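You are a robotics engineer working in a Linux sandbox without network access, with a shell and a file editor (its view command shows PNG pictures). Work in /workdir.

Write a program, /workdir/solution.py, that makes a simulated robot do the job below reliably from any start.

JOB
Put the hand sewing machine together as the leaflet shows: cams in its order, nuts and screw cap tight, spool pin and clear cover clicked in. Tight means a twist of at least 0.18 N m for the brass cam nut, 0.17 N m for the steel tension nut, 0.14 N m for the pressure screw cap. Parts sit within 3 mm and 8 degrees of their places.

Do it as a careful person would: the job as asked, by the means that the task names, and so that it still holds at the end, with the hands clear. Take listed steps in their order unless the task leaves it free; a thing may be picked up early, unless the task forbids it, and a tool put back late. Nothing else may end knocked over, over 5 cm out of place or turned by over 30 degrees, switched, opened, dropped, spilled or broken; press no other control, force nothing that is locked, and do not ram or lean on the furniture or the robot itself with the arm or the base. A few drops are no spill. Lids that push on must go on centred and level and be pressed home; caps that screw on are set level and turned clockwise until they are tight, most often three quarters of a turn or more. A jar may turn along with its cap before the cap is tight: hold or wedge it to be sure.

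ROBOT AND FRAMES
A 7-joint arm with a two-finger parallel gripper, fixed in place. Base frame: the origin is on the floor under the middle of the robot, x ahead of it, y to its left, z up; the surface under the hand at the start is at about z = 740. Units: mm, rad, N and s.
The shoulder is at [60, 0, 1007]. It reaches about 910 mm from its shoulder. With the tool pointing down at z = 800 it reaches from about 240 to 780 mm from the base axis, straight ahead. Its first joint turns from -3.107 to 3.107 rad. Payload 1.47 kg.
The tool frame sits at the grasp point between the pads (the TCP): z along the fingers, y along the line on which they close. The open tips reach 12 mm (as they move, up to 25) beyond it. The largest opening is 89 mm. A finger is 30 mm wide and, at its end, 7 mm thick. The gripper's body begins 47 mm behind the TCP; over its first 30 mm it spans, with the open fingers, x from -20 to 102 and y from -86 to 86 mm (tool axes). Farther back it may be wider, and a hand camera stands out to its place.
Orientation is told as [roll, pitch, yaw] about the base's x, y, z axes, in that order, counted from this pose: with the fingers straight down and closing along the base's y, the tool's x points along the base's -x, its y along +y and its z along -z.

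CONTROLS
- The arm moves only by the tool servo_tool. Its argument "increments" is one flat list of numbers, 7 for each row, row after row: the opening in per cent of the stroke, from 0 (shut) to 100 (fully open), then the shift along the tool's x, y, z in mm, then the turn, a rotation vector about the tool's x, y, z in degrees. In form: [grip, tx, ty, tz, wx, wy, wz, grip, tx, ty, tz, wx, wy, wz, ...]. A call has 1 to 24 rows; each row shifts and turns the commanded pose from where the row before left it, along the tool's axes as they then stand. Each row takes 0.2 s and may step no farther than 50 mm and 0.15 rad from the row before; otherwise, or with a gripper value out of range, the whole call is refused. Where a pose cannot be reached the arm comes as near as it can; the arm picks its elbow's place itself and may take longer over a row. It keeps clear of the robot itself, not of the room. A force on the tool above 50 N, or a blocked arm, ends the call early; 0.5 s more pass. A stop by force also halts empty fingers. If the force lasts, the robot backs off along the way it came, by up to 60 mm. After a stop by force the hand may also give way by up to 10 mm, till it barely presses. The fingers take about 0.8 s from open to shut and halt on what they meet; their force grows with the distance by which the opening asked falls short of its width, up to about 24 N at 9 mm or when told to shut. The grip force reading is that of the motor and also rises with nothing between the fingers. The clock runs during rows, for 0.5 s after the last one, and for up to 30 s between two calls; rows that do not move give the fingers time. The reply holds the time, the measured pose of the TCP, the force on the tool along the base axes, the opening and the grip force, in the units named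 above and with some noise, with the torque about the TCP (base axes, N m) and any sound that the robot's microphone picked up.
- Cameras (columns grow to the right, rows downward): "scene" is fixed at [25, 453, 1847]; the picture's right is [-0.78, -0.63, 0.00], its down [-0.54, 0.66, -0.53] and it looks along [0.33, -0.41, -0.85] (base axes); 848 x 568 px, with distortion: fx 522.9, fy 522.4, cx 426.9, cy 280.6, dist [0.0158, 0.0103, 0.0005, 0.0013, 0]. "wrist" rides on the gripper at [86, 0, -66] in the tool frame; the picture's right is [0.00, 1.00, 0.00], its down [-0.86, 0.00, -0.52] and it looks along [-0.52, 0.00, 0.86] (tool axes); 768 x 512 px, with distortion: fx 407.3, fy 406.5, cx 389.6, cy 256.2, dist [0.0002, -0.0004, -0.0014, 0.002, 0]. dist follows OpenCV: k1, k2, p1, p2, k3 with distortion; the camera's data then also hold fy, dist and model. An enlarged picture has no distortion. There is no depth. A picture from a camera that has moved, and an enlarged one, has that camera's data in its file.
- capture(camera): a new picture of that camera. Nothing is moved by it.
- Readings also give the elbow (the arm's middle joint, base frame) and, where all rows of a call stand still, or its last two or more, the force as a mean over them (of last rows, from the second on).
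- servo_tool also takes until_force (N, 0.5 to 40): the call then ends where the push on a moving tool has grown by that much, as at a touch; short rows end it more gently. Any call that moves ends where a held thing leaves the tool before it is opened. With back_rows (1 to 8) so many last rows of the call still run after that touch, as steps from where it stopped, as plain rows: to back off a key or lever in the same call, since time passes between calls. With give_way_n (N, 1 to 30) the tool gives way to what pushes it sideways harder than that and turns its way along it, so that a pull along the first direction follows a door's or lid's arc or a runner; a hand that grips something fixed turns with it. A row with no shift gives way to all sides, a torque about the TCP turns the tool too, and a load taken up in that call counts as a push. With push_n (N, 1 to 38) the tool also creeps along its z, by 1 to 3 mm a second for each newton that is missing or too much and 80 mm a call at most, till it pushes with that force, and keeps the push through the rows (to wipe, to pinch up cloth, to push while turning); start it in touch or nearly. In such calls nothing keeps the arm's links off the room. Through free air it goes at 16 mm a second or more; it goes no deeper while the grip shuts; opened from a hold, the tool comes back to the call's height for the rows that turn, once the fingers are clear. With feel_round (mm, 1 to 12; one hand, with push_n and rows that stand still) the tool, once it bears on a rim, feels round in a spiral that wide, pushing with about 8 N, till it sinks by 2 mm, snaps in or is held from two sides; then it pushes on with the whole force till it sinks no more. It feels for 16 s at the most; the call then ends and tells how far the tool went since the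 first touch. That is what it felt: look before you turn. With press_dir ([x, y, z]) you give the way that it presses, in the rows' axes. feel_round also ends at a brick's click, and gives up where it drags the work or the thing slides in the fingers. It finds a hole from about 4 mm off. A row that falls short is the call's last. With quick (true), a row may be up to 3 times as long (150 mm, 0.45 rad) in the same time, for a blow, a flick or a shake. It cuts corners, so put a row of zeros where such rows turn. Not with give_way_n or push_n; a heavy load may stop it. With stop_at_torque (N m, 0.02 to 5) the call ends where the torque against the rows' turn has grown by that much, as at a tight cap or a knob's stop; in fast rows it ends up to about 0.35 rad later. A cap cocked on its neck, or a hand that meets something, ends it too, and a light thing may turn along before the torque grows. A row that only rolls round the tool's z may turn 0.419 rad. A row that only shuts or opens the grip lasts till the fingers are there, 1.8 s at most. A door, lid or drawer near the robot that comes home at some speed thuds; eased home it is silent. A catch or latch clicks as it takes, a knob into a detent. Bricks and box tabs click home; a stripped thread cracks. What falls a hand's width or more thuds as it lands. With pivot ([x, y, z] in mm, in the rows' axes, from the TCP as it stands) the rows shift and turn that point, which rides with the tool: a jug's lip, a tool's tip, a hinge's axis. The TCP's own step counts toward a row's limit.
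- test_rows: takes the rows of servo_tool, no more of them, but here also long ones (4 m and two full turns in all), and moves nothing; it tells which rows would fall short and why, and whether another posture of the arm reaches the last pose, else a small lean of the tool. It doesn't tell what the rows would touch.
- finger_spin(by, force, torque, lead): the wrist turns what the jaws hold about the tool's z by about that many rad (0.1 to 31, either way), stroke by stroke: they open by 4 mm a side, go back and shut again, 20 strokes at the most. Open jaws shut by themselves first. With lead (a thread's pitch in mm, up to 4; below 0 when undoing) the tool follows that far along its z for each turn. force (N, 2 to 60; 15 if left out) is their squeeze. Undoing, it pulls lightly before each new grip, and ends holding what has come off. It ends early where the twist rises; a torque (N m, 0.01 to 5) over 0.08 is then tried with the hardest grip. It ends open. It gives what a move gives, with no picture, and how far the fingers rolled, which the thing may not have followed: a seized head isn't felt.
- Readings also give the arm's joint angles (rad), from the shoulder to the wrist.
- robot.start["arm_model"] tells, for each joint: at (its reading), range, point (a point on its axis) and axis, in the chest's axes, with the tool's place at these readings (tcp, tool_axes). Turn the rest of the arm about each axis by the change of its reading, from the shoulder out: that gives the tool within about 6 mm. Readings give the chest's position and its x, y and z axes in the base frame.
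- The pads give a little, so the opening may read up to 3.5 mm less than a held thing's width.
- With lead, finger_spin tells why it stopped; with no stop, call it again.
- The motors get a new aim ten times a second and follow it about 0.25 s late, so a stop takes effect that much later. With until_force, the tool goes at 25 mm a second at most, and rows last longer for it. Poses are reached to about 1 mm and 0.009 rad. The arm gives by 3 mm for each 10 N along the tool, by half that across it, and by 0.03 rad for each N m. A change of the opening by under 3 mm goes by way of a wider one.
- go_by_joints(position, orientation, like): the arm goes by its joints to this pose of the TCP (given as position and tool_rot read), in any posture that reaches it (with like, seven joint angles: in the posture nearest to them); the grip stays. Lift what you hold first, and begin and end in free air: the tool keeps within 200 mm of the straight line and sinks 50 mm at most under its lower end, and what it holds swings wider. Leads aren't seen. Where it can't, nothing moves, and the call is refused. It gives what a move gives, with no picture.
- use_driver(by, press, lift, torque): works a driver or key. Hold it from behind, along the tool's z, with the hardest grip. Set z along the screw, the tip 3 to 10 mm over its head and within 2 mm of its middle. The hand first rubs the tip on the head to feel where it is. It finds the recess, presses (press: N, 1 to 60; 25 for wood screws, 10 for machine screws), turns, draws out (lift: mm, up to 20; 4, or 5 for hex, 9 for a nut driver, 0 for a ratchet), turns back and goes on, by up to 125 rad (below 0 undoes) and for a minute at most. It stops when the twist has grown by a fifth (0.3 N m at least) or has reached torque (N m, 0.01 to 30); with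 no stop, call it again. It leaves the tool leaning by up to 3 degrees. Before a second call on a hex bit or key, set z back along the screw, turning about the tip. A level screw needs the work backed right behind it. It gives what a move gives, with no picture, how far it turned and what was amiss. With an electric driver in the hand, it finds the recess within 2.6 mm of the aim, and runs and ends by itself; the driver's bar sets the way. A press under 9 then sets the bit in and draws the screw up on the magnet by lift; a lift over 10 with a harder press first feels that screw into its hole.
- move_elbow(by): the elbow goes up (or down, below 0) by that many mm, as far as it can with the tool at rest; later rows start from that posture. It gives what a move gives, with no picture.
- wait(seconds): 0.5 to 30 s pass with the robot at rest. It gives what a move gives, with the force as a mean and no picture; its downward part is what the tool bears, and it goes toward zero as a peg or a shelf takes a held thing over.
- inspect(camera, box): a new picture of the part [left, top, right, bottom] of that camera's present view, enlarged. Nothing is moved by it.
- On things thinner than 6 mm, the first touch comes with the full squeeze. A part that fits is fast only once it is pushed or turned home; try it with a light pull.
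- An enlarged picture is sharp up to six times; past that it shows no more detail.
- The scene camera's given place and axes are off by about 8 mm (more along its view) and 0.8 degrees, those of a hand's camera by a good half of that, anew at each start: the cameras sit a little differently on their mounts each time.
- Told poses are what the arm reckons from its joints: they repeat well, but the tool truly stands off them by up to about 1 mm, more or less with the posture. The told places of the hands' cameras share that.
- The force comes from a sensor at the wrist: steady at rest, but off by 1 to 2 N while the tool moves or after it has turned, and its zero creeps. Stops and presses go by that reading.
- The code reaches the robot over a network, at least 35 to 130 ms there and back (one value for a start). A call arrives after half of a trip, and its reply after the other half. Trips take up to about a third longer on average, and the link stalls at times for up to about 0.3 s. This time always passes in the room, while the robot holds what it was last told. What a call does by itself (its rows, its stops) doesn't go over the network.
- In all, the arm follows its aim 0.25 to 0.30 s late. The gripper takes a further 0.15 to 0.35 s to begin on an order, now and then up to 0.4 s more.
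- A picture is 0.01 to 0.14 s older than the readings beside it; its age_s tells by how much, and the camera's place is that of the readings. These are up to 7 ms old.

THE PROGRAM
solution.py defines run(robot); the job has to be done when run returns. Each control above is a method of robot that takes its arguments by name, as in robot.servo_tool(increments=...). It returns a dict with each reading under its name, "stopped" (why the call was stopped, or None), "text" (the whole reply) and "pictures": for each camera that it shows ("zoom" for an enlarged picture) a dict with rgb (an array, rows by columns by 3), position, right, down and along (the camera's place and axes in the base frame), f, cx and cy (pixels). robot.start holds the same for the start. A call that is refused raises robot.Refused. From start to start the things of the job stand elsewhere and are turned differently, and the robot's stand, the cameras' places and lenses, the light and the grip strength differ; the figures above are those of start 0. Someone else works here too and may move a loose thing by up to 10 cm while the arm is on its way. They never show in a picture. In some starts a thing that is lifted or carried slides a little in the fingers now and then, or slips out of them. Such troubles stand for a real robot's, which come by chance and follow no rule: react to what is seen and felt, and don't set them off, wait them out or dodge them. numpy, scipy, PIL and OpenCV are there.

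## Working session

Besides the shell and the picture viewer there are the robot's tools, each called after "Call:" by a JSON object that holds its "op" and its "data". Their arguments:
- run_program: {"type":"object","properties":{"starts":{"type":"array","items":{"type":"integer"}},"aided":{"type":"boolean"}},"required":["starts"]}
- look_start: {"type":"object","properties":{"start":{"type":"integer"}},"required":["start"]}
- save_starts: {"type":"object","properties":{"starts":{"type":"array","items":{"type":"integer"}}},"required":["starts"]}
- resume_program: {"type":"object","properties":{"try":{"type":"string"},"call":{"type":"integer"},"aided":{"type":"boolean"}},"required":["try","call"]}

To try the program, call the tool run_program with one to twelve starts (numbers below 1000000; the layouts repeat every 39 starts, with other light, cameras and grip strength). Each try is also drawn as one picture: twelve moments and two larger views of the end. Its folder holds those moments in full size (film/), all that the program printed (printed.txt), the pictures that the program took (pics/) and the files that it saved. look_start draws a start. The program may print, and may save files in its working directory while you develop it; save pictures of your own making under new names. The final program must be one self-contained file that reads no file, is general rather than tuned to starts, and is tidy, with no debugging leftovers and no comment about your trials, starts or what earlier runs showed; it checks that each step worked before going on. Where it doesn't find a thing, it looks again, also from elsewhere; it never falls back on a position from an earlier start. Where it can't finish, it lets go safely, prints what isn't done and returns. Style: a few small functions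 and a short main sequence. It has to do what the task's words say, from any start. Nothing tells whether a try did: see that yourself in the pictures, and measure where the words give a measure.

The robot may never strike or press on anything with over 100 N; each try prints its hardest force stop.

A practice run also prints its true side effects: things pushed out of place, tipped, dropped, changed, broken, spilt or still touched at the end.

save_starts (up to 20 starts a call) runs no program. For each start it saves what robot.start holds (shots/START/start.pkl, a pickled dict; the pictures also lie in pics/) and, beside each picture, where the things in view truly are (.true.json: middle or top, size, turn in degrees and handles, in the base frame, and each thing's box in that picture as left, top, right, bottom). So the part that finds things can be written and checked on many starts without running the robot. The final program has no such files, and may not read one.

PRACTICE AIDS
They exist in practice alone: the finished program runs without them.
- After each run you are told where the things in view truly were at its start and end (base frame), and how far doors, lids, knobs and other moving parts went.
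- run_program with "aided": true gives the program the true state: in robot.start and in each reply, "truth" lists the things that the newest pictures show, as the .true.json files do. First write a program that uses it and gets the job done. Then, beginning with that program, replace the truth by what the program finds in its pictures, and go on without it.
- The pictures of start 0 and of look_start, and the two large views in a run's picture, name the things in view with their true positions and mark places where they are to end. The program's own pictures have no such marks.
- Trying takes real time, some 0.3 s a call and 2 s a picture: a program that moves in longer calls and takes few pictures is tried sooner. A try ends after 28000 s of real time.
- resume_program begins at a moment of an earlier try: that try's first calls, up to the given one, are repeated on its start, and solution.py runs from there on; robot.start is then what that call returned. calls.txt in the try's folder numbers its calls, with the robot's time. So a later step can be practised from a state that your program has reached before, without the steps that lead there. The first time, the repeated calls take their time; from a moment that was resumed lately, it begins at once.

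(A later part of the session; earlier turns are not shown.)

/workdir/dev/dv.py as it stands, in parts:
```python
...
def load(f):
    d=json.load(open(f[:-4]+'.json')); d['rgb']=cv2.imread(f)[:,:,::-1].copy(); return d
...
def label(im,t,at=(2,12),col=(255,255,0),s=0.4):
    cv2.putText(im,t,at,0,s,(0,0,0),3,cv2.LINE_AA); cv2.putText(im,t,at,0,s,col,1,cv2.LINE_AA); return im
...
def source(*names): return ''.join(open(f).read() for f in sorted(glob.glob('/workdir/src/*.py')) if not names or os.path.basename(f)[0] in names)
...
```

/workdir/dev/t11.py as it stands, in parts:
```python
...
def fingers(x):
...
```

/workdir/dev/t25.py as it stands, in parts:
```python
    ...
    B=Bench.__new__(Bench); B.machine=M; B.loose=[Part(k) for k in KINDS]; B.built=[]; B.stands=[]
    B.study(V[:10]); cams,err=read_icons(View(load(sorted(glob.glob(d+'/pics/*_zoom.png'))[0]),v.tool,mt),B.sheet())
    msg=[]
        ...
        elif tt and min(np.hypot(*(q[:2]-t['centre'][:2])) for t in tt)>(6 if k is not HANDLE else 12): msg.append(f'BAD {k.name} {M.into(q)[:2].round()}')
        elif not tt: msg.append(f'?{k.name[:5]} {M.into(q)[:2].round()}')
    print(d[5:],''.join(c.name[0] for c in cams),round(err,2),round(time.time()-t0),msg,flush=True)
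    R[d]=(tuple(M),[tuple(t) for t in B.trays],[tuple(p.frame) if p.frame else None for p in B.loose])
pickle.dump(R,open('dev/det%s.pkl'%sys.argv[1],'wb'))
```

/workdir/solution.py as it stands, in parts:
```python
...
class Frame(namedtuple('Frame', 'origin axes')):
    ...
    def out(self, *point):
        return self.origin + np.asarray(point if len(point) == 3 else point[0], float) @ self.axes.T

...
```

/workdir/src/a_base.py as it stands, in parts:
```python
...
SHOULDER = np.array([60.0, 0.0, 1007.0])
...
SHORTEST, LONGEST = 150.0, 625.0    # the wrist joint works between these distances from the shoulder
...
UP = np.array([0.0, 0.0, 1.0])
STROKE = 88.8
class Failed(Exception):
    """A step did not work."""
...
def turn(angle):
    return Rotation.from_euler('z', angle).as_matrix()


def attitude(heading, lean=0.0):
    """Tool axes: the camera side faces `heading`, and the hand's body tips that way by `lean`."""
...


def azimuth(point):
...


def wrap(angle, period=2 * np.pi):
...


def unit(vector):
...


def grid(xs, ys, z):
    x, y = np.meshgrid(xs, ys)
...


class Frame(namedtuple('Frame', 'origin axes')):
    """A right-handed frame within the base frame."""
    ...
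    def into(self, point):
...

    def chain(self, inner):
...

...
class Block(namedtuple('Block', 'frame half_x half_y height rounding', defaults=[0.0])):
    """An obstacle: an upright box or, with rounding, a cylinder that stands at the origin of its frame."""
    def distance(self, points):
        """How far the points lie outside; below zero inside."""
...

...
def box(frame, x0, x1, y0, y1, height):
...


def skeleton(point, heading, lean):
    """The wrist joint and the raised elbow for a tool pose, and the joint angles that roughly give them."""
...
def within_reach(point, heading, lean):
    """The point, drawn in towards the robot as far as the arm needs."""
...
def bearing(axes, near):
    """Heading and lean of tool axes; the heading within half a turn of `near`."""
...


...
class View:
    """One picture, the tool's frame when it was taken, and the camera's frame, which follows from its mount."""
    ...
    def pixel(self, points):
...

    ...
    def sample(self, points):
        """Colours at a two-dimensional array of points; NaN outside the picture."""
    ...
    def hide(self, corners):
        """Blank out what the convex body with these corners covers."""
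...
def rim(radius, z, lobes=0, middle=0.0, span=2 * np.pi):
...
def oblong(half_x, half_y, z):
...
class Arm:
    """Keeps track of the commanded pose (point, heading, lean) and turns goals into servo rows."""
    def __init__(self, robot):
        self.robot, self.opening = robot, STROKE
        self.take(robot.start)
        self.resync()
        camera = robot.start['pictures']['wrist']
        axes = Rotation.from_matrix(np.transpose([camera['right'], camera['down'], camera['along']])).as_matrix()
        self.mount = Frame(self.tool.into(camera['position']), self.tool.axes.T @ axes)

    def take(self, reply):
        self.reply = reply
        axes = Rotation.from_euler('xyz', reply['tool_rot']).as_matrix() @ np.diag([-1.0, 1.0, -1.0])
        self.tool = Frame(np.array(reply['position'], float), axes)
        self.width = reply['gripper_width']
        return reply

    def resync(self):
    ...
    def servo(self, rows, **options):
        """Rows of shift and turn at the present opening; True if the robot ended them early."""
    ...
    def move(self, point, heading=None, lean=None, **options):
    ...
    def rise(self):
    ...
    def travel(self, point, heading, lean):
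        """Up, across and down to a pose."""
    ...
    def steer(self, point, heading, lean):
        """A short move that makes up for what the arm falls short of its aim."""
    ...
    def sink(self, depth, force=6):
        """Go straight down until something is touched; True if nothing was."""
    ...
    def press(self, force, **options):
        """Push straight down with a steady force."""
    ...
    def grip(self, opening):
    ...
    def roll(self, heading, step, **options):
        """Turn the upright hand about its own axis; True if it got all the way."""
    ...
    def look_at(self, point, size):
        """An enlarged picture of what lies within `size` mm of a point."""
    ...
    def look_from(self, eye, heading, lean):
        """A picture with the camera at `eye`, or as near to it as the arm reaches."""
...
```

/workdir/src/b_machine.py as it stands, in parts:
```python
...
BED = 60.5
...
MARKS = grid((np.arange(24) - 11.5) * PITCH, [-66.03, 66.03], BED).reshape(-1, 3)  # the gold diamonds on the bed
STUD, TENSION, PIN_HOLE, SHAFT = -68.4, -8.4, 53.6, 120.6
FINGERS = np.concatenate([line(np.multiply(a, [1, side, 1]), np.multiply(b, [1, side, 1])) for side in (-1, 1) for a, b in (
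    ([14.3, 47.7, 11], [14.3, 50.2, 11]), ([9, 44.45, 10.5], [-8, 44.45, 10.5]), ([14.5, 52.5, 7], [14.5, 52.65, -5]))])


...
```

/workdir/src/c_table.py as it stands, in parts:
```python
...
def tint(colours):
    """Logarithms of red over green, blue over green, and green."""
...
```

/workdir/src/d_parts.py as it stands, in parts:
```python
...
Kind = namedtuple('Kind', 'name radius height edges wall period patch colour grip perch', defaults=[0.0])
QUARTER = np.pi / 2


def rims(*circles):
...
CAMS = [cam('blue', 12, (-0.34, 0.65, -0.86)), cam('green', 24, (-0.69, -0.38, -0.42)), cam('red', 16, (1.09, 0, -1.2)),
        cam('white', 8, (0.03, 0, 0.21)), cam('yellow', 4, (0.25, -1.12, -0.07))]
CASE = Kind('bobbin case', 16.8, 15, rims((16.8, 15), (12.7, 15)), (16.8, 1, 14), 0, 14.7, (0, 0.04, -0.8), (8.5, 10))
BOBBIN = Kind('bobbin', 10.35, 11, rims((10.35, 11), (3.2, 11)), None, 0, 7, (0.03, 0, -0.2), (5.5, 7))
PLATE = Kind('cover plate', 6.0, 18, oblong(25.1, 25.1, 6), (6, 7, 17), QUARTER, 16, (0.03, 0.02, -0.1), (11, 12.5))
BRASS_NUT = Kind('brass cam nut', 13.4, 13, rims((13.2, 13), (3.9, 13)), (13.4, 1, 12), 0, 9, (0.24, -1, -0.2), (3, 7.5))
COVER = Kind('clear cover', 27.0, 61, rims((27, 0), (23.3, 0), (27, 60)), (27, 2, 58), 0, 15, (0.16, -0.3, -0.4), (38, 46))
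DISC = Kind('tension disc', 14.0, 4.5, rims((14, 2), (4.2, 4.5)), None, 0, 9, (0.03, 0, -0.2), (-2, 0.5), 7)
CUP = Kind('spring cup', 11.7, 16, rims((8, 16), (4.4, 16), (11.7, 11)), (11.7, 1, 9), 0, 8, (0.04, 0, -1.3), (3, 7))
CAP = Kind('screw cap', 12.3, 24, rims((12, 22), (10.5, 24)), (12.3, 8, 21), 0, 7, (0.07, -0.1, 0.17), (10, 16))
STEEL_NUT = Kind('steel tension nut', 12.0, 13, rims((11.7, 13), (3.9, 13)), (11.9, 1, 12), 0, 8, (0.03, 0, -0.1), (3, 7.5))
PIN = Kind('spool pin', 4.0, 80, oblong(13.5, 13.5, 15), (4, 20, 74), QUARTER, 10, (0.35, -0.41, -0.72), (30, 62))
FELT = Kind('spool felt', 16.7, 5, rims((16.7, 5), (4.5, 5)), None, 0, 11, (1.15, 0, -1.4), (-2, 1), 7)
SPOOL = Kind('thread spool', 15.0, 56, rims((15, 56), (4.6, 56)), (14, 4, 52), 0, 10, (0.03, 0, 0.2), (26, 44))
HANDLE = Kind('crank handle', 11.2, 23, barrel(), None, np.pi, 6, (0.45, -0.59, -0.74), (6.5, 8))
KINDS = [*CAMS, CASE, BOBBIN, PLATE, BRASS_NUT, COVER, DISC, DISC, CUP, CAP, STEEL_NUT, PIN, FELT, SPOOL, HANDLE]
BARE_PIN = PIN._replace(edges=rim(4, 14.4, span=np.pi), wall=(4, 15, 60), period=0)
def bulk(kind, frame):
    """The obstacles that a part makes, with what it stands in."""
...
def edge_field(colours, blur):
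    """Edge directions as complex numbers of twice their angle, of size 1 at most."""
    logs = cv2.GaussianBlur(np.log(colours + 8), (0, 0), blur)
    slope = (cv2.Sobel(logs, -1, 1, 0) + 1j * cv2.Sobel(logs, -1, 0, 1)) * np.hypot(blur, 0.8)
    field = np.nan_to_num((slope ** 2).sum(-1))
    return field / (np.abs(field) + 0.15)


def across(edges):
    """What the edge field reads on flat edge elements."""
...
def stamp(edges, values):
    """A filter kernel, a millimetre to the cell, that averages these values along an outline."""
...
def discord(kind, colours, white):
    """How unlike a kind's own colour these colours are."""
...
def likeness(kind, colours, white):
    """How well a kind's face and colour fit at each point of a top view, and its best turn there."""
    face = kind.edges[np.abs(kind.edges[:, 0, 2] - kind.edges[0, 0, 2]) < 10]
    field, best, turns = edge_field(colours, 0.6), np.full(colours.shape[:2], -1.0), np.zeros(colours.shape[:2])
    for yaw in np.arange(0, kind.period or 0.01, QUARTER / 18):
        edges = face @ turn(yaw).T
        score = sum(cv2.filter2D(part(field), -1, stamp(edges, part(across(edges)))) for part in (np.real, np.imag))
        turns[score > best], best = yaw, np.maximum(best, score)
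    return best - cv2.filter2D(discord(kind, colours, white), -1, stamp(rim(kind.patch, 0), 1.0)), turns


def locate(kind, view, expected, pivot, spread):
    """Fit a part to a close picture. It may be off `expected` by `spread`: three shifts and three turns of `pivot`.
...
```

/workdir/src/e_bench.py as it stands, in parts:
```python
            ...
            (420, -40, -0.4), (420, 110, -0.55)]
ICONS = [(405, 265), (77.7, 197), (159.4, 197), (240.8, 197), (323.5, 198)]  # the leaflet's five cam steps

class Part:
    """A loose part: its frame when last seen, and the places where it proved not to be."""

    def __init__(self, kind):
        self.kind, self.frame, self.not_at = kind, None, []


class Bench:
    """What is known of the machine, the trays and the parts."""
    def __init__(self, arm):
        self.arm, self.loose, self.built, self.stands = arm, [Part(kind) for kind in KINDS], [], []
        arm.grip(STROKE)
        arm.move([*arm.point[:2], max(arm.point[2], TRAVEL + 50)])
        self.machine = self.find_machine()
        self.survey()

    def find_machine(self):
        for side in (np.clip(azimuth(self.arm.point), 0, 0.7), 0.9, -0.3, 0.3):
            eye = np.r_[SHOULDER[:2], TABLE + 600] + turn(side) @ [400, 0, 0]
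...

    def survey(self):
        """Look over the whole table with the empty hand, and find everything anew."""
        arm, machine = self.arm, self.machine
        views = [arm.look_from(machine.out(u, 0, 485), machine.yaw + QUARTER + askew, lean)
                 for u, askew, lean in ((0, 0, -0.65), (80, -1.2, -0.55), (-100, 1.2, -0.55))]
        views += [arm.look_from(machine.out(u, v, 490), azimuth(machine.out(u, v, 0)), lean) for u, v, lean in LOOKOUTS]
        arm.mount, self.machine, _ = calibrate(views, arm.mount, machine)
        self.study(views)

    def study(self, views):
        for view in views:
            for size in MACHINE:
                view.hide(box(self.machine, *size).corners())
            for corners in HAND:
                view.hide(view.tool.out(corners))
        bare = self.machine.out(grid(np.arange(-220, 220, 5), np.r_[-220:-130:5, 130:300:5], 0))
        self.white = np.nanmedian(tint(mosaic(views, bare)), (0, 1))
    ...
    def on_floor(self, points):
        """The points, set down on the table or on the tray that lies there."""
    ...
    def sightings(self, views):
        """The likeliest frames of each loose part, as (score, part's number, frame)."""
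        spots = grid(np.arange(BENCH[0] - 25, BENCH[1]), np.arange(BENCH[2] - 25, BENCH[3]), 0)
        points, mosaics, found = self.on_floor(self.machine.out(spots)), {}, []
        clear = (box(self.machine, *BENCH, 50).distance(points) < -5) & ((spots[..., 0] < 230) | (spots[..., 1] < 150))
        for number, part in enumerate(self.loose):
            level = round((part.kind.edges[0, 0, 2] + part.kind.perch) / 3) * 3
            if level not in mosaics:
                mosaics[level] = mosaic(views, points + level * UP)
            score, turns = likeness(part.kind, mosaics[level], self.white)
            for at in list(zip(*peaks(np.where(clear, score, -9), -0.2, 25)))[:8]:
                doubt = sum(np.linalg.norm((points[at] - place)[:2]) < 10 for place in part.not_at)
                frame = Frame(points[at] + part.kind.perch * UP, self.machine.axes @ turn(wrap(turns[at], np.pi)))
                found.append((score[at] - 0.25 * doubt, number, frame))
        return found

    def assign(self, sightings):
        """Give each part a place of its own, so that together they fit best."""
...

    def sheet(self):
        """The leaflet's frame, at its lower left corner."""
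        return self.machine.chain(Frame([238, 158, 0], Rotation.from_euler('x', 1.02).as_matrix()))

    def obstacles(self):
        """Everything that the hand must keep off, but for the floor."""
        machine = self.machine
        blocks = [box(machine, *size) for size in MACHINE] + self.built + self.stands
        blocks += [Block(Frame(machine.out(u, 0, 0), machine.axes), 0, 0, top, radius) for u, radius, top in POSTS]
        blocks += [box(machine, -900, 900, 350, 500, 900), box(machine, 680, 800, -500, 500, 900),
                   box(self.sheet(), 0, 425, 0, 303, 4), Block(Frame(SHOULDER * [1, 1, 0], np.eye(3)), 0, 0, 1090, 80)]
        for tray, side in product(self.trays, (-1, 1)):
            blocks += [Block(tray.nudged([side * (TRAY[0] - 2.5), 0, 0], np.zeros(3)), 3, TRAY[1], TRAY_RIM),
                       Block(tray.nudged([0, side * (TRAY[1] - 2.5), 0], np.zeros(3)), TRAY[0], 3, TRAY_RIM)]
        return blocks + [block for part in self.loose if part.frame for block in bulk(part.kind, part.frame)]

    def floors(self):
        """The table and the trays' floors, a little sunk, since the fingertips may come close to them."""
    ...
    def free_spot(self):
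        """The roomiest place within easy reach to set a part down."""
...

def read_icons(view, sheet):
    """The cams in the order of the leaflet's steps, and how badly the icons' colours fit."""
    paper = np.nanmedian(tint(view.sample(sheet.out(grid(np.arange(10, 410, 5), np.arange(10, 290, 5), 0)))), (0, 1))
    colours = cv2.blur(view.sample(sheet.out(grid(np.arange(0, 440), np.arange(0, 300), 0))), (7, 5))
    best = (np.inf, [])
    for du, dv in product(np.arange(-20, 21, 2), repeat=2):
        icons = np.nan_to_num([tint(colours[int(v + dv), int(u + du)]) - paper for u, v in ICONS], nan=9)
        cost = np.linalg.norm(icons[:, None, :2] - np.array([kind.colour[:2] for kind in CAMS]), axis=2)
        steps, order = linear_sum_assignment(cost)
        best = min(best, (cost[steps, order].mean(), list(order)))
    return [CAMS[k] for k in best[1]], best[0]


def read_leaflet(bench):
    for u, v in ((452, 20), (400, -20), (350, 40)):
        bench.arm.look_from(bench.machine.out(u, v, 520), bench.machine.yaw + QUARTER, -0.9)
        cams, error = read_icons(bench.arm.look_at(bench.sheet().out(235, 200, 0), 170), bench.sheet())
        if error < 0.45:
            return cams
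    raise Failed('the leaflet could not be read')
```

View /workdir/v/a.jpg

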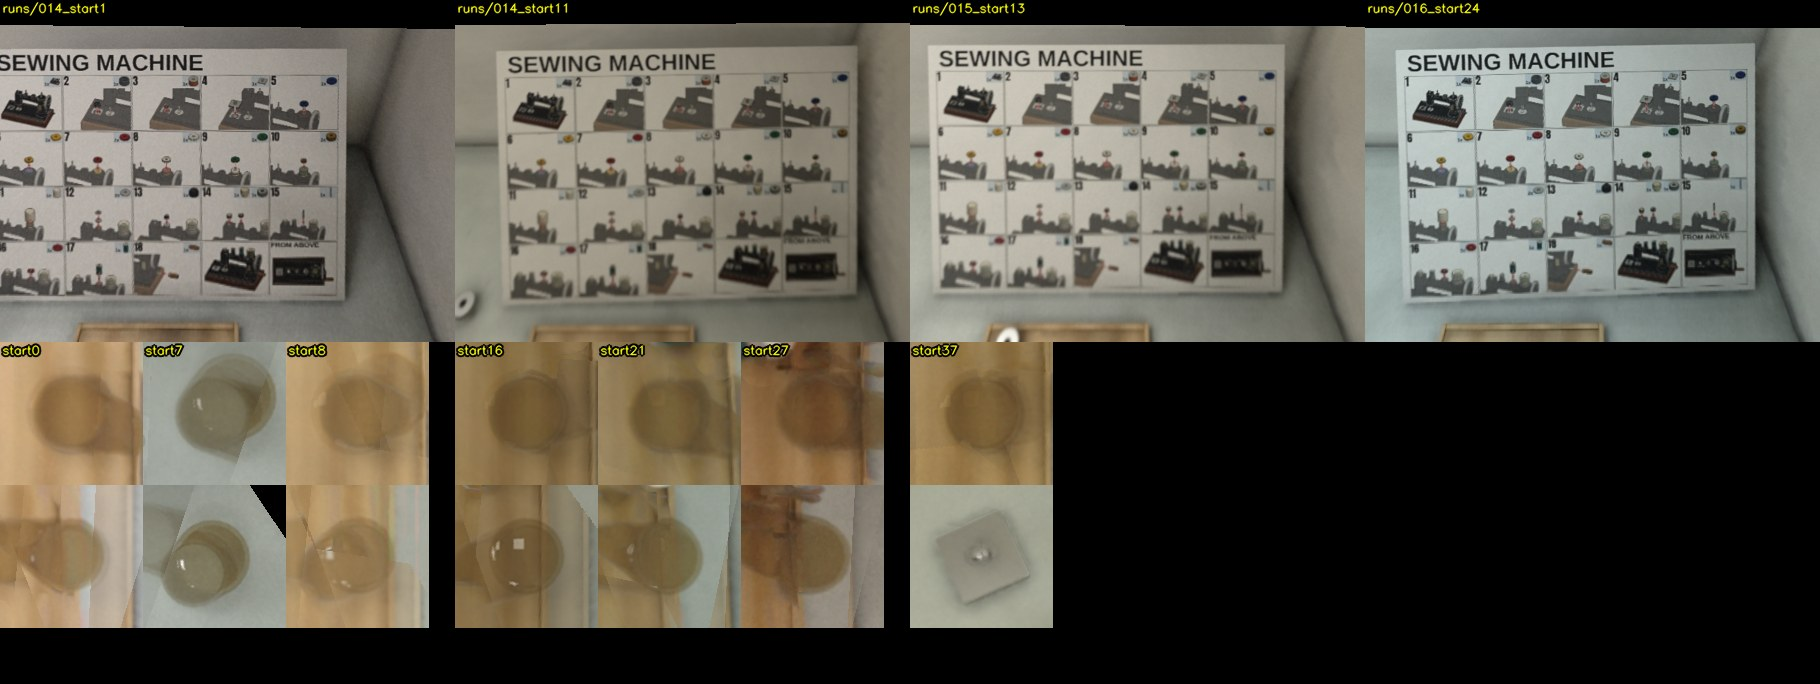

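```bash
cd /workdir; python3 - <<'E'
s=open('src/e_bench.py').read()
s=s.replace('''        self.machine = self.find_machine()
        self.survey()
''','''        self.machine = self.find_machine()
        views = self.look_around()
        self.sheet, self.cams = read_leaflet(arm, self.machine)
        self.study(views)
''')
s=s.replace('''    def survey(self):
        """Look over the whole table with the empty hand, and find everything anew."""
''','''    def look_around(self):
        """Pictures of the whole table, taken with the hand open; they also calibrate the camera."""
''')
s=s.replace('''        self.study(views)

    def study(self, views):
        for view in views:
            for size in MACHINE:
                view.hide(box(self.machine, *size).corners())
            for corners in HAND:
                view.hide(view.tool.out(corners))
''','''        return views

    def study(self, views):
        """Find the trays and the loose parts."""
        bodies = [box(self.machine, *size) for size in MACHINE] + [box(self.sheet, *SHEET)] + self.built
        for view in views:
            for corners in [body.corners() for body in bodies] + [view.tool.out(corners) for corners in HAND]:
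                view.hide(corners)
''')
s=s.replace('''        spots = grid(np.arange(BENCH[0] - 25, BENCH[1]), np.arange(BENCH[2] - 25, BENCH[3]), 0)
        points, mosaics, found = self.on_floor(self.machine.out(spots)), {}, []
        clear = (box(self.machine, *BENCH, 50).distance(points) < -5) & ((spots[..., 0] < 230) | (spots[..., 1] < 150))
''','''        points = self.on_floor(self.machine.out(grid(np.arange(BENCH[0] - 25, BENCH[1]), np.arange(BENCH[2] - 25, BENCH[3]), 0)))
        room = np.min([np.abs(Block(tray, TRAY[0] - 2, TRAY[1] - 2, 99).distance(points)) for tray in self.trays], 0)
        room[box(self.machine, *BENCH, 99).distance(points) > -5] = -99
        mosaics, found = {}, []
''')
s=s.replace("np.where(clear, score, -9)","np.where(room > part.kind.radius - 2, score, -9)")
i=s.index('    def sheet(self):'); j=s.index('    def obstacles')
s=s[:i]+s[j:]
s=s.replace("box(self.sheet(), 0, 425, 0, 303, 4)","box(self.sheet, *SHEET)")
i=s.index('def read_icons')
s=s[:i]+'''def read_icons(view, sheet):
    """How badly the cams' colours fit the icons at best, the leaflet's frame there, and the cams' order."""
    colours = tint(cv2.blur(view.sample(sheet.out(grid(np.arange(-100, 500), np.arange(0, 300), 0))), (7, 5)))[..., :2]
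    colours = np.nan_to_num(colours - np.nanmedian(colours[:, 100:450], (0, 1)), nan=9)
    unlike = np.array([cv2.erode(np.linalg.norm(colours - kind.colour[:2], axis=2), np.ones((7, 5))) for kind in CAMS])
    best = (np.inf,)
    for du, dv in product(range(-150, 80, 2), range(-14, 15, 2)):
        cost = np.array([unlike[:, v + dv, 100 + u + du] for u, v in ICONS])
        steps, order = linear_sum_assignment(cost)
        best = min(best, (cost[steps, order].max(), du, dv, list(order)))
    return best[0], Frame(sheet.out(*best[1:3], 0), sheet.axes), [CAMS[k] for k in best[3]]


def read_leaflet(arm, machine):
    """The frame of the leaflet, which leans behind the right tray, and the cams in its order."""
    sheet = machine.chain(Frame([238, 158, 0], Rotation.from_euler('x', 1.02).as_matrix()))
    for u, v in ((430, 20), (380, -20), (480, 40)):
        arm.look_from(machine.out(u, v, 520), machine.yaw + QUARTER, -0.9)
        error, *found = read_icons(arm.look_at(sheet.out(200, 200, 0), 190), sheet)
        if error < 0.45:
            return found
    raise Failed('the leaflet could not be read')
'''
s=s.replace("ICONS = [(405, 265), (77.7, 197), (159.4, 197), (240.8, 197), (323.5, 198)]  # the leaflet's five cam steps","SHEET = (0, 425, 0, 303, 4)         # the leaflet, from its lower left corner\nICONS = [(405, 265), (78, 197), (159, 197), (241, 197), (323, 198)]  # where its five cam steps show their parts")
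open('src/e_bench.py','w').write(s)
s=open('src/d_parts.py').read()
s=s.replace("PLATE = Kind('cover plate', 6.0, 18, oblong(25.1, 25.1, 6), (6, 7, 17), QUARTER, 16, (0.03, 0.02, -0.1), (11, 12.5))","PLATE = Kind('cover plate', 6.0, 18, np.concatenate([oblong(25.1, 25.1, 6), rim(6, 6)]), (6, 7, 17), QUARTER, 16,\n             (0.03, 0.02, -0.1), (11, 12.5))")
s=s.replace("return field / (np.abs(field) + 0.15)","return field / (np.abs(field) + FAINT)").replace("QUARTER = np.pi / 2\n","QUARTER = np.pi / 2\nFAINT = 0.06                        # the squared slope at which an edge counts half\n")
open('src/d_parts.py','w').write(s)
s=open('dev/t25.py').read()
s=s.replace("B.study(V[:10]); cams,err=read_icons(View(load(sorted(glob.glob(d+'/pics/*_zoom.png'))[0]),v.tool,mt),B.sheet())","S=M.chain(Frame([238, 158, 0], Rotation.from_euler('x', 1.02).as_matrix())); err,B.sheet,cams=read_icons(v,S)\n    got=[]; B.assign=lambda s:(got.extend(s),Bench.assign(B,s)); B.study(V[:10])")
s=s.replace("elif not tt: msg.append(f'?{k.name[:5]} {M.into(q)[:2].round()}')","if k in (PIN,COVER,PLATE) if 0 else k.name in('spool pin','clear cover','cover plate'): msg.append(k.name[-5:]+' %.2f/%.2f'%tuple(max([s for s,n,f in got if B.loose[n] is p and (np.linalg.norm(f.origin-q)<9)==w]+[-1]) for w in (True,False)))")
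s=s.replace("round(err,2),","round(err,2),S.into(B.sheet.origin)[:2].round(),").replace("(tuple(M),","(tuple(M),tuple(B.sheet),")
open('dev/t25.py','w').write(s)
E
export OMP_NUM_THREADS=1; (python3 dev/t25.py 0 & python3 dev/t25.py 1; wait)
```

```text
014_start0 byrwg 0.36 [-6. -4.] 18 ['plate 0.75/0.51', 'cover 0.37/0.27', 'l pin 0.60/0.37']
014_start1 byrwg 0.2 [-72.  -4.] 18 ['plate 0.68/0.52', 'cover 0.48/0.25', 'l pin 0.36/0.35']
014_start11 byrwg 0.27 [-2. -2.] 16 ['plate 0.54/0.46', 'cover 0.63/0.27', 'l pin 0.70/0.38']
014_start10 byrwg 0.12 [-4. -4.] 16 ['plate 0.66/0.43', 'cover 0.43/0.24', 'PIN [67. 83.]', 'l pin 0.39/0.37']
014_start3 byrwg 0.14 [-4. -4.] 16 ['plate 0.75/0.44', 'cover 0.39/0.26', 'l pin 0.71/0.42']
014_start2 byrwg 0.18 [-4. -2.] 16 ['plate 0.50/0.46', 'cover 0.42/0.26', 'l pin 0.43/0.40']
014_start5 byrwg 0.22 [ 4. -6.] 17 ['plate 0.77/0.47', 'cover 0.50/0.29', 'l pin 0.64/0.36']
014_start4 byrwg 0.15 [-6. -4.] 17 ['plate 0.74/0.48', 'cover 0.45/0.24', 'l pin 0.66/0.39']
014_start7 byrwg 0.17 [-6. -4.] 17 ['plate 0.75/0.49', 'cover 0.51/0.26', 'l pin 0.68/0.32']
014_start6 byrwg 0.14 [-4. -4.] 17 ['plate 0.48/0.48', 'cover 0.39/0.29', 'l pin 0.71/0.32']
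014_start9 byrwg 0.19 [-2. -4.] 16 ['plate 0.45/0.46', 'cover 0.51/0.24', 'l pin 0.53/0.30']
014_start8 byrwg 0.22 [-4. -4.] 16 ['plate 0.66/0.50', 'cover 0.30/0.31', 'l pin 0.62/0.32']
015_start16 byrwg 0.09 [-6.  2.] 16 ['plate 0.69/0.48', 'cover 0.32/0.22', 'l pin 0.78/0.34']
015_start13 byrwg 0.33 [-34.   2.] 17 ['plate 0.61/0.49', 'cover 0.35/0.29', 'l pin 0.58/0.47']
015_start22 byrwg 0.18 [-4. -4.] 17 ['plate 0.75/0.49', 'cover 0.47/0.25', 'l pin 0.71/0.41']
015_start21 byrwg 0.27 [-14.   6.] 17 ['plate 0.71/0.48', 'cover 0.37/0.24', 'l pin 0.57/0.49']
015_start33 byrwg 0.2 [-4. -4.] 16 ['plate 0.67/0.48', 'cover 0.38/0.24', 'l pin 0.57/0.45']
015_start27 byrwg 0.22 [-4. -4.] 16 ['plate 0.81/0.45', 'cover 0.37/0.23', 'l pin 0.43/0.42']
015_start37 byrwg 0.16 [-4. -4.] 16 ['plate 0.45/0.44', 'cover 0.40/0.26', 'l pin 0.75/0.33']
015_start35 byrwg 0.3 [-4. -4.] 16 ['plate 0.40/0.47', 'cover 0.35/0.24', 'l pin 0.44/0.32']
016_start24 byrwg 0.19 [-16.   2.] 16 ['plate 0.74/0.50', 'cover 0.40/0.25', 'l pin 0.55/0.41']
```

```bash
cd /workdir; python3 - <<'E'
s=open('src/e_bench.py').read()
s=s.replace('''        points = self.on_floor(self.machine.out(grid(np.arange(BENCH[0] - 25, BENCH[1]), np.arange(BENCH[2] - 25, BENCH[3]), 0)))
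''','''        points = self.on_floor(self.machine.out(grid(np.arange(BENCH[0] + 5, BENCH[1]), np.arange(BENCH[2] + 5, BENCH[3]), 0)))
''').replace('''        room[box(self.machine, *BENCH, 99).distance(points) > -5] = -99
''','')
open('src/e_bench.py','w').write(s)
s=open('src/d_parts.py').read()
s=s.replace("cv2.filter2D(part(field), -1, stamp(edges, part(across(edges)))) for part in (np.real, np.imag))","cv2.filter2D(part(field), -1, stamp(edges, part(across(edges))), borderType=cv2.BORDER_CONSTANT)\n                    for part in (np.real, np.imag))")
open('src/d_parts.py','w').write(s)
E
cat > src/f_plan.py <<'E'


# ---------------------------------------------------------------- choosing a grasp
# A grasp is a heading and a lean of the hand, and the place of the part's foot in the tool frame. The part stays
# upright, so the hand has the same lean where it picks the part up and where it puts it down.

Grasp = namedtuple('Grasp', 'heading lean foot last_heading')
GAP = 7.0                           # the fingers open this much wider than a part
WRIST = 2.6                         # the hand turns this far either way
NOTCH = QUARTER / 9


def fingertip(opening):
    """How far the fingertips reach beyond the tool's origin."""
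    return np.sqrt(55 ** 2 - (opening / 2 - 8.5) ** 2) - 29.8


def hand(opening):
    """Spheres that cover the hand, as rows of centre and radius in the tool frame."""
    tip, y = fingertip(opening), opening / 2
    half = [(x, y + 3.5, tip - z, 3.5) for x in (-11.5, -4, 4, 11.5) for z in (3.5, 13)]
    half += [(x, y + 7.5, tip - z, 7.5) for x in (-8, 8) for z in (27, 40)]
    half += [(0, y + 22, tip - 62, 17), (0, 40, -67, 20), (0, 12, -67, 20), (0, 25, -110, 38), (80, 22, -70, 22),
             (55, 0, -100, 20), (-40, 15, -132, 30), (0, 0, -180, 50), (0, 0, -250, 62)]
    return np.concatenate([half, np.multiply(half, [1, -1, 1, 1])])


def clearance(blocks, spheres, place, feet, heading, lean):
    """The room around the hand with each of `feet` at `place`; far below zero where the arm cannot do it."""
    axes = attitude(heading, lean)
    points = place - feet @ axes.T
    wrist, elbow, _ = skeleton(points[0], heading, lean)
    if not SHORTEST < np.linalg.norm(wrist - SHOULDER) < LONGEST - 8 or abs(heading - azimuth(wrist)) > WRIST:
        return np.full(len(feet), -99.0)
    centres = points[:, None] + np.r_[spheres[:, :3] @ axes.T, np.linspace(wrist, elbow, 4) - points[0]]
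    radii = np.r_[spheres[:, 3], np.full(4, 55)]
    return np.min([block.distance(centres) - radii for block in blocks], (0, 2))


def options(blocks, kind, place, yaw, feet, lean):
    """The headings, in notches from `yaw`, and the room that each grasp has at each of them."""
    notches = round((azimuth(place) - yaw) / NOTCH) + np.arange(-15, 16)
    near = [block for block in blocks if block.distance(place + 100 * UP) < 260]
    spheres = hand(2 * kind.radius + GAP)
    return notches, np.array([clearance(near, spheres, place, feet, yaw + n * NOTCH, lean) for n in notches])


def plan(bench, part, goal, period, upright=False, shunned=()):
    """The best grasp that takes a part to the frame `goal`, turned to within `period` of it, or None."""
    kind, best = part.kind, (-np.inf, None)
    blocks = bench.obstacles() + bench.floors()
    lowest = max(kind.grip[0], 0.5 + bench.on_floor(part.frame.origin)[2] - part.frame.origin[2])
    shifts, levels = np.array(list(product([0] if upright else [0, -4, 4, -8, 8], np.linspace(lowest, kind.grip[1], 4)))).T
    for lean in [0.0] if upright else sorted(np.arange(-7, 6) / 10, key=abs):
        if best[0] > 4.5 - 4 * abs(lean):
            break
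        feet = np.outer(shifts, [1, 0, 0]) - np.outer(levels, UP @ attitude(0, lean)) + fingertip(2 * kind.radius) * UP
        firsts, first_room = options(blocks, kind, part.frame.origin, part.frame.yaw, feet, lean)
        lasts, last_room = options(blocks, kind, goal.origin, goal.yaw, feet, lean)
        first, last = part.frame.yaw + NOTCH * firsts[:, None, None], goal.yaw + NOTCH * lasts[None, :, None]
        room = np.minimum(first_room[:, None], last_room[None] + 2)
        merit = np.minimum(room, 4.5) + np.clip(room - 4.5, 0, 10) / 50 - 4 * abs(lean) - 0.08 * np.abs(shifts)
        merit -= (levels - lowest) / (kind.grip[1] - lowest + 1) + 0.1 * (first - azimuth(part.frame.origin)) ** 2
        merit -= 0.1 * (last - azimuth(goal.origin)) ** 2 + 2 * sum(np.abs(wrap(first - h, np.pi)) < 0.4 for h in shunned)
        allowed = (room > 1.5) & ((firsts[:, None, None] - lasts[None, :, None]) % max(round(period / NOTCH), 1) == 0)
        merit[~allowed | (kind is HANDLE) & (firsts[:, None, None] % 18 != 0)] = -np.inf
        i, j, k = np.unravel_index(merit.argmax(), merit.shape)
        if merit[i, j, k] > best[0]:
            best = (merit[i, j, k], Grasp(first[i, 0, 0], lean, feet[k], last[0, j, 0]))
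    return best[1]
E
cat > src/g_skills.py <<'E'


# ---------------------------------------------------------------- handling a part
# A hold is the part's frame within the tool frame.

def check_hold(arm, kind):
    if not -2 - 0.3 * kind.radius < arm.width - 2 * kind.radius < 2.5:
        raise Failed(f'the {kind.name} is not in the fingers')


def sight(bench, part, grasp):
    """Hover over a part, and measure it from close by."""
    arm, kind = bench.arm, part.kind
    arm.opening = 2 * kind.radius + GAP
    arm.travel(part.frame.origin - attitude(*grasp[:2]) @ grasp.foot + 85 * UP, *grasp[:2])
    view = arm.look_at(part.frame.origin + kind.height / 2 * UP, 28 + kind.radius + kind.height / 3 + 15 * (kind is PLATE))
    frame, support = locate(kind, view, part.frame, part.frame, (14, 14, 0, 0, 0, 0.3 * bool(kind.period)))
    if support < 0.4 or discord(kind, view.sample(frame.out(rim(kind.patch, kind.edges[0, 0, 2]))), bench.white).mean() > 0.9:
        part.not_at.append(part.frame.origin)
        raise Failed(f'the {kind.name} is not where it was seen')
    return frame


def pick(bench, part, grasp):
    """Take a part up; returns the hold."""
    arm, frame = bench.arm, sight(bench, part, grasp)
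    heading = grasp.heading + wrap(frame.yaw - part.frame.yaw) * (part.kind is not PIN)
    point, part.frame = frame.origin - attitude(heading, grasp.lean) @ grasp.foot, frame
    above = part.kind.height - part.kind.grip[0] + 14
    arm.steer(point + above * UP, heading, grasp.lean)
    arm.sink(arm.tool.origin[2] - point[2], 5)
    if arm.tool.origin[2] > point[2] + 2:
        part.shunned.append(heading)
        raise Failed(f'the way to the {part.kind.name} is blocked')
    arm.grip(0)
    check_hold(arm, part.kind)
    hold = Frame(arm.tool.into(frame.origin) * [1, 0, 1], arm.tool.axes.T @ frame.axes)
    if part.kind.perch or part.kind is PIN:
        bench.stands += [block._replace(height=part.kind.perch or 15) for block in bulk(part.kind, Frame(bench.on_floor(frame.origin), frame.axes))]
    part.frame = None
    arm.move(arm.point + 25 * UP, step=12)
    return hold


def feel_hold(arm, kind, hold):
    """The hold as it is now, since a part may slide in the fingers."""
    check_hold(arm, kind)
    pivot = Frame(arm.tool.out(hold.origin[0], 0, fingertip(arm.width) - 6), turn(arm.heading))
    view = arm.look_at(arm.tool.chain(hold).origin + min(kind.height / 2, 25) * UP, 38)
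    frame, support = locate(kind, view, arm.tool.chain(hold), pivot, (6, 0.9, 6, 0, 0.15, 0.15 * bool(kind.period)))
    return Frame(arm.tool.into(frame.origin), arm.tool.axes.T @ frame.axes) if support > 0.35 else hold


def pose_for(goal, period, hold, near):
    """The tool's pose, with a heading close to `near`, that puts a held part at `goal`."""
    heading, lean = bearing(goal.axes @ hold.axes.T, near)
    heading = near + (wrap(heading - near, period) if period else 0)
    return goal.origin - attitude(heading, lean) @ hold.origin, heading, lean


def present(arm, kind, hold, goal, period, heading):
    """Carry a part to `goal`, which lies in free air; returns the hold."""
    arm.travel(*pose_for(Frame(goal.origin + 8 * UP, goal.axes), period, hold, heading))
    hold = feel_hold(arm, kind, hold)
    arm.steer(*pose_for(goal, period, hold, heading))
    check_hold(arm, kind)
    return hold


def release(arm):
    arm.grip(arm.width + GAP - 1)
    arm.move(arm.point + 24 * UP, step=12)


def set_down(bench, part, hold, place, heading):
    arm = bench.arm
    hold = present(arm, part.kind, hold, Frame(place + 15 * UP, np.eye(3)), 0, heading)
    arm.sink(20, 3)
    part.frame = Frame(np.r_[arm.tool.out(hold.origin)[:2], place[2]], turn(arm.tool.chain(hold).yaw))
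    release(arm)
E
cat > src/h_job.py <<'E'


# ---------------------------------------------------------------- fitting the parts
# A seat has its part's place in the machine's frame, the level at which the part's foot meets the post or hole,
# how far above its place the part may be let go, the turn to within which it must be aligned, and how it is fitted.

Seat = namedtuple('Seat', 'kind place mouth slack period fit')


def lift_of(bench, seat, hold):
    """How far the held part's foot is above its seat."""
    return bench.machine.into(bench.arm.tool.out(hold.origin))[2] - seat.place[2]


def thread_on(bench, seat, hold):
    """Lower a part on to its post or into its hole, feeling for the way where it catches."""
    arm = bench.arm
    for _ in range(3):
        arm.sink(lift_of(bench, seat, hold) - max(seat.slack - 5, -1))
        if lift_of(bench, seat, hold) > seat.slack:
            arm.press(8, feel_round=3)
        check_hold(arm, seat.kind)
        if lift_of(bench, seat, hold) <= seat.slack:
            return
    raise Failed(f'the {seat.kind.name} does not go on')


def click_in(bench, seat, hold):
    thread_on(bench, seat, hold)
    for force in (18, 28):
        if 'snap' in bench.arm.heard:
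            return
        bench.arm.press(force)
    if 'snap' not in bench.arm.heard:
        raise Failed(f'the {seat.kind.name} did not click')


def screw_on(bench, seat, hold):
    """Run a nut down in light strokes, and tighten it with the full grip."""
    arm = bench.arm
    thread_on(bench, seat, hold)
    width, ahead, seated = arm.width, azimuth(arm.point), arm.point[2] - lift_of(bench, seat, hold)
    for _ in range(24):
        arm.grip(width + 6)
        arm.roll(ahead + 1.9, 0.41)
        arm.grip(width - 5.5)
        start = arm.heading
        if not arm.roll(ahead - 1.5, 0.41, stop_at_torque=0.11):
            arm.grip(0)
            if not arm.roll(arm.heading - 0.8, 0.05, stop_at_torque=TIGHT):
                return
        arm.move(arm.point - UP * np.clip((start - arm.heading) / (2 * np.pi), 0, max(arm.point[2] - seated, 0)))
    raise Failed(f'the {seat.kind.name} does not tighten')


def slide_on(bench, seat, hold):
    """Push the handle along the crank's pin."""
    arm, inward = bench.arm, -bench.machine.axes[:, 0]
    for _ in range(3):
        way = bench.machine.into(arm.tool.out(hold.origin))[0] - seat.place[0]
        if way < 2:
            return
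        if not arm.move(arm.point + (way + 1) * inward, step=4, until_force=8):
            arm.servo([np.zeros(6)] * 3, push_n=8, feel_round=3, press_dir=(inward @ arm.axes).tolist())
            arm.resync()
    raise Failed('the handle does not go on')


def seats(cams):
    """The leaflet's steps, in their order."""
    steps = [(CASE, (*WELL, 40), 54.7, 13.5, 0, thread_on), (BOBBIN, (*WELL, 42), 55, 12.5, 0, thread_on),
             (PLATE, (*WELL, 54.7), BED, 2, QUARTER, thread_on)]
    steps += [(kind, (SHAFT, 0, 224 + 8 * k), 277, 2, QUARTER, thread_on) for k, kind in enumerate(cams)]
    steps += [(BRASS_NUT, (SHAFT, 0, 264), 277, 8.5, 0, screw_on), (COVER, (SHAFT, 0, 224), 277, 4, 0, click_in),
              (DISC, (TENSION, 0, 225), 262, 9, 0, thread_on), (DISC, (TENSION, 0, 229.5), 262, 9, 0, thread_on),
              (CUP, (TENSION, 0, 234), 262, 4, 0, thread_on), (CAP, (STUD, 0, 225), 237, 6.5, 0, screw_on),
              (STEEL_NUT, (TENSION, 0, 250), 262, 8.5, 0, screw_on), (PIN, (PIN_HOLE, 0, 210.6), 223, 6, 0, click_in),
              (FELT, (PIN_HOLE, 0, 225), 291, 14, 0, thread_on), (SPOOL, (PIN_HOLE, 0, 230), 291, 4, 0, thread_on),
              (HANDLE, (223, -58, 129.2), 0, 0, 2 * np.pi, slide_on)]
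    return [Seat(*step) for step in steps]


def seat_frame(bench, seat, *shift):
    return Frame(bench.machine.out(np.add(seat.place, shift or 0)), bench.machine.axes)


def grasp_for(bench, part, seat):
    """A grasp that takes a part to its seat; the part is first moved to a better place if there is none."""
    goal = seat_frame(bench, seat, 0, 0, seat.slack + 5 * (seat.place[2] < BED))
    for _ in range(2):
        grasp = plan(bench, part, goal, seat.period, seat.fit is screw_on, part.shunned)
        if grasp:
            return grasp
        place = bench.free_spot()
        grasp = plan(bench, part, Frame(place, np.eye(3)), 0, shunned=part.shunned)
        if grasp:
            set_down(bench, part, pick(bench, part, grasp), place, grasp.last_heading)
    raise Failed(f'the {part.kind.name} cannot be grasped')


def check_seat(bench, seat):
    """Look whether the part that was let go sits in its place."""
    arm, kind, goal = bench.arm, BARE_PIN if seat.kind is PIN else seat.kind, seat_frame(bench, seat)
    arm.move(within_reach(arm.point + 60 * UP, arm.heading, arm.lean))
    view = arm.look_at(goal.origin + (kind.height / 2 + 5) * UP, 25 + kind.radius + kind.height / 3)
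    frame, support = locate(kind, view, goal, goal, (1.9, 1.9, 12, 0, 0, 0.05 * bool(seat.period)))
    return frame, support


def install(bench, part, seat):
    arm = bench.arm
    if not part.frame:
        raise Failed(f'the {part.kind.name} was not found')
    grasp = grasp_for(bench, part, seat)
    hold = pick(bench, part, grasp)
    start = seat_frame(bench, seat, *((58, 0, 0) if seat.kind is HANDLE else (0, 0, seat.mouth - seat.place[2] + 9)))
    hold = present(arm, BARE_PIN if seat.kind is PIN else seat.kind, hold, start, seat.period, grasp.last_heading)
    arm.heard = ''
    seat.fit(bench, seat, hold)
    release(arm)
    check_seat(bench, seat)
    bench.loose.remove(part)
    bench.built += bulk(seat.kind, seat_frame(bench, seat))[:1]


def recover(bench):
    """Back off, lay down whatever is held, and look at everything again."""
    arm = bench.arm
    if arm.opening < arm.width - 3 and arm.width > 4:
        arm.move(arm.point + 40 * UP, step=12)
        place = bench.free_spot()
        arm.travel(place + 90 * UP, azimuth(place), arm.lean)
        arm.sink(90, 3)
        release(arm)
    arm.rise()
    arm.grip(STROKE)
    bench.study(bench.look_around())


def run(robot):
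    bench = Bench(Arm(robot))
    for seat in seats(bench.cams):
        for _ in range(4):
            try:
                install(bench, next(part for part in bench.loose if part.kind is seat.kind), seat)
                break
            except Failed as trouble:
                print(trouble)
                recover(bench)
        else:
            return
    bench.arm.rise()
E
python3 - <<'E'
s=open('/workdir/src/b_machine.py').read()
s=s.replace("STUD, TENSION, PIN_HOLE, SHAFT = -68.4, -8.4, 53.6, 120.6\n","STUD, TENSION, PIN_HOLE, SHAFT = -68.4, -8.4, 53.6, 120.6\nWELL = (-132.4, -4.0)\nTIGHT = 0.22                        # N m, more than any nut needs\n")
open('/workdir/src/b_machine.py','w').write(s)
s=open('/workdir/src/e_bench.py').read()
s=s.replace('''"""A loose part: its frame when last seen, and the places where it proved not to be."""''','''"""A loose part: its frame when last seen, places where it proved not to be, and headings that were blocked."""''').replace("self.kind, self.frame, self.not_at = kind, None, []","self.kind, self.frame, self.not_at, self.shunned = kind, None, [], []")
open('/workdir/src/e_bench.py','w').write(s)
s=open('/workdir/src/a_base.py').read()
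s=s.replace("self.robot, self.opening = robot, STROKE","self.robot, self.opening, self.heard = robot, STROKE, ''").replace("        self.width = reply['gripper_width']\n","        self.width = reply['gripper_width']\n        self.heard += ''.join(row for row in reply['text'].splitlines() if row.startswith('heard'))\n")
open('/workdir/src/a_base.py','w').write(s)
E
cat > dev/t26.py <<'E'
from dv import *
exec(source())
R={**pickle.load(open('dev/det0.pkl','rb')),**pickle.load(open('dev/det1.pkl','rb'))}
order=[CAMS[i] for i in (0,4,2,3,1)]
for i,(d,(M,S,TR,F)) in enumerate(sorted(R.items())):
    if i%2!=int(sys.argv[1]): continue
    B=Bench.__new__(Bench); B.machine=Frame(*M); B.sheet=Frame(*S); B.trays=[Frame(*t) for t in TR]; B.loose=[Part(k) for k in KINDS]; B.built=[]; B.stands=[]
    for p,f in zip(B.loose,F): p.frame=Frame(*f) if f else None
    out=[]; t0=time.time()
    for seat in seats(order):
        part=next(p for p in B.loose if p.kind is seat.kind); goal=seat_frame(B,seat,0,0,seat.slack+5*(seat.place[2]<BED))
        g=plan(B,part,goal,seat.period,seat.fit is screw_on); tag=''
        if not g:
            pl=B.free_spot(); g=plan(B,part,Frame(pl,np.eye(3)),0); tag='*%s'%B.machine.into(part.frame.origin)[:2].round()
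            if g:
                part.frame=Frame(pl,part.frame.axes)
                if not plan(B,part,goal,seat.period,seat.fit is screw_on): tag+='NO2'
        if not g: out.append(f'NONE {seat.kind.name}{tag}')
        elif tag or g.lean or g.foot[0]: out.append(f'{seat.kind.name[:3]}{seat.kind.name[-2:]}{tag} {g.lean:.1f}')
        B.loose.remove(part); B.built+=bulk(seat.kind,seat_frame(B,seat))[:1]
    print(d[9:],round(time.time()-t0),', '.join(out),flush=True)
E
export OMP_NUM_THREADS=1; grep -rn "heard" runs/012_start0/printed.txt | head -2 | cut -c1-200; (python3 dev/t26.py 0 & python3 dev/t26.py 1; wait)
```

```text
7: feel t 150.3 d [-0.5 -1.9  3.6] F [0.3, 0.4, 1.4] T [-0.01, 0.01, 0.0] w 7.8 23.9 | the tool went since the first touch: [-1.3, -1.7, -11.8] / heard: snap / stopped in row 3: it sank and bears agai
start1 6 bobse 0.2, bobin -0.7, covte 0.2, whiam -0.1, spoin -0.3, throl -0.2, NONE crank handle*[ 420. -159.]
start0 7 bobse 0.3, bobin 0.2, covte 0.2, redam 0.3, braut*[194. 139.] 0.3, steut*[507.  50.] -0.2, spoin -0.1, NONE crank handle*[ 422. -157.]
start11 6 bobse 0.2, bobin 0.2, covte 0.2, gream -0.3, steut*[195. 154.] 0.2, NONE crank handle*[ 419. -159.]
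start10 7 bobse 0.2, bobin 0.2, covte 0.2, bluam -0.1, yelam -0.6, NONE white cam*[-142.  143.], gream -0.2, braut*[196. 132.] 0.2, sprup -0.2, NONE crank handle*[ 421. -156.]
start3 7 bobse 0.2, bobin 0.2, covte 0.2, yelam -0.2, gream -0.1, NONE brass cam nut*[167. 157.], NONE screw cap*[-79. 270.], steut*[386.  81.] -0.2, spoin -0.3, NONE crank handle*[ 421. -158.]
start2 6 bobse 0.2, bobin 0.2, covte 0.2, yelam -0.1, braut*[177. 137.] -0.3, steut*[478. 123.] -0.4, spoin -0.1, NONE crank handle*[ 420. -157.]
start5 6 bobse 0.2, bobin 0.2, covte 0.2, braut*[  17. -183.] 0.1, NONE crank handle*[ 412. -159.]
start4 6 bobse 0.2, bobin 0.2, covte 0.2, yelam -0.3, whiam -0.1, gream -0.1, braut*[181. 140.] 0.2, NONE crank handle*[ 420. -158.]
start7 6 bobse 0.2, bobin 0.2, covte 0.2, cleer -0.2, sprup 0.4, NONE crank handle*[ 421. -158.]
start6 5 bobse 0.2, bobin 0.2, covte 0.2, bluam -0.2, yelam -0.3, gream -0.2, NONE crank handle*[ 406. -160.]
start9 5 bobse 0.2, bobin 0.2, covte 0.2, spoin -0.1, throl -0.4, NONE crank handle*[ 421. -158.]
start8 5 bobse 0.2, bobin -0.7, covte 0.2, braut*[483.  97.] -0.3, sprup -0.3, spoin -0.1, NONE crank handle*[ 421. -157.]
start13 5 bobse 0.2, bobin 0.2, covte 0.2, braut*[ 362. -209.] 0.0, NONE crank handle*[ 421. -158.]
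start16 7 bobse 0.2, bobin 0.2, covte 0.2, yelam -0.2, NONE white cam*[-17. 276.], braut*[525. 110.] -0.5, steut*[181. 141.] -0.7, spoin -0.2, NONE crank handle*[ 422. -158.]
start21 5 bobse 0.2, bobin 0.2, covte 0.2, redam -0.2, sprup 0.1, steut*[516.  56.] -0.1, NONE crank handle*[ 434. -160.]
start22 6 bobse 0.2, bobin 0.2, covte 0.2, sprup 0.1, steut*[197. 134.] 0.2, NONE crank handle*[ 413. -172.]
start27 6 bobse 0.2, bobin 0.2, covte 0.2, redam -0.5, braut*[179. 142.] 0.2, steut*[237. 129.] 0.2, NONE crank handle*[ 432. -154.]
start33 5 bobse 0.2, bobin 0.2, covte 0.2, NONE crank handle*[ 417. -171.]
start35 5 bobse 0.2, bobin 0.2, covte 0.2, NONE crank handle*[ 434. -163.]
start37 6 bobse 0.2, bobin 0.2, covte 0.3, yelam -0.2, gream -0.1, steut*[477. 130.] -0.3, NONE crank handle*[ 421. -158.]
start24 5 bobse 0.2, bobin 0.2, covte 0.2, NONE crank handle*[ 410. -156.]
```

```bash
cd /workdir; cat > dev/t27.py <<'E'
from dv import *
exec(source())
ims=[]; L=[]
for s in range(39):
    st=pickle.load(open(f'shots/{s}/start.pkl','rb')); c=st['pictures']['scene']
    class R: start=st
    a=Arm(R); cam=Frame(np.array(c['position']),np.transpose([c['right'],c['down'],c['along']]))
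    v=View(c,cam,Frame(np.zeros(3),np.eye(3))); w,e,_=skeleton(a.point,a.heading,a.lean)
    d=unit(w-cam.origin); L.append((round(float(np.degrees(np.arctan2(d[1],d[0])-azimuth(w)))),round(float(np.degrees(np.arcsin(-d[2])))),round(np.linalg.norm(w-cam.origin)),s,v,a,w,e,st))
L.sort(key=lambda x:x[1]); print([x[:4] for x in L])
for x in L[:8]:
    _,_,_,s,v,a,w,e,st=x; q=v.pixel(w-80*UP); K=3.2; x0,y0=q-[75,100]
    im=cv2.warpAffine(v.rgb,np.array([[K,0,-x0*K],[0,K,-y0*K]]),(480,640),flags=cv2.INTER_CUBIC)
    S=hand(88.8); C=np.r_[a.tool.out(S[:,:3]),np.linspace(w,e,5)]; Rr=np.r_[S[:,3],[45]*5]
    for c,r in zip(C,Rr):
        if r>10: cv2.circle(im,tuple(((v.pixel(c)-[x0,y0])*K).astype(int).tolist()),int(K*r*v.focal[0]/np.linalg.norm(c-v.eye.origin)),(255,0,0) if r==45 else (0,255,0),1,cv2.LINE_AA)
    ims.append(label(im,f'{s} {x[:3]} {np.round(st["joint angles"],1)[[2,4]]}'))
sheet(ims,4,'v/a.jpg')
E
python3 dev/t27.py
```

```text
[(88, -18, 462, 23), (-86, -7, 934, 32), (-111, -6, 1655, 4), (-81, -5, 901, 5), (-102, -3, 606, 3), (-121, -2, 398, 37), (-31, -1, 750, 31), (86, 2, 501, 7), (-37, 6, 1080, 28), (-33, 7, 955, 1), (-93, 7, 1072, 35), (-78, 9, 826, 20), (-17, 13, 1340, 21), (-31, 14, 971, 17), (-95, 16, 1012, 24), (-46, 17, 936, 15), (-67, 19, 1190, 36), (-49, 21, 722, 38), (-45, 23, 1304, 11), (-15, 25, 1348, 13), (-23, 31, 873, 0), (-22, 50, 682, 30), (8, 51, 690, 9), (62, 53, 655, 29), (19, 60, 639, 2), (13, 60, 613, 18), (-10, 61, 690, 26), (33, 62, 967, 33), (14, 64, 960, 16), (71, 64, 992, 27), (-4, 65, 593, 14), (-40, 66, 627, 10), (1, 67, 658, 25), (35, 68, 622, 12), (-10, 68, 1019, 22), (-54, 70, 958, 6), (69, 70, 953, 8), (0, 72, 616, 34), (-23, 81, 594, 19)]
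```

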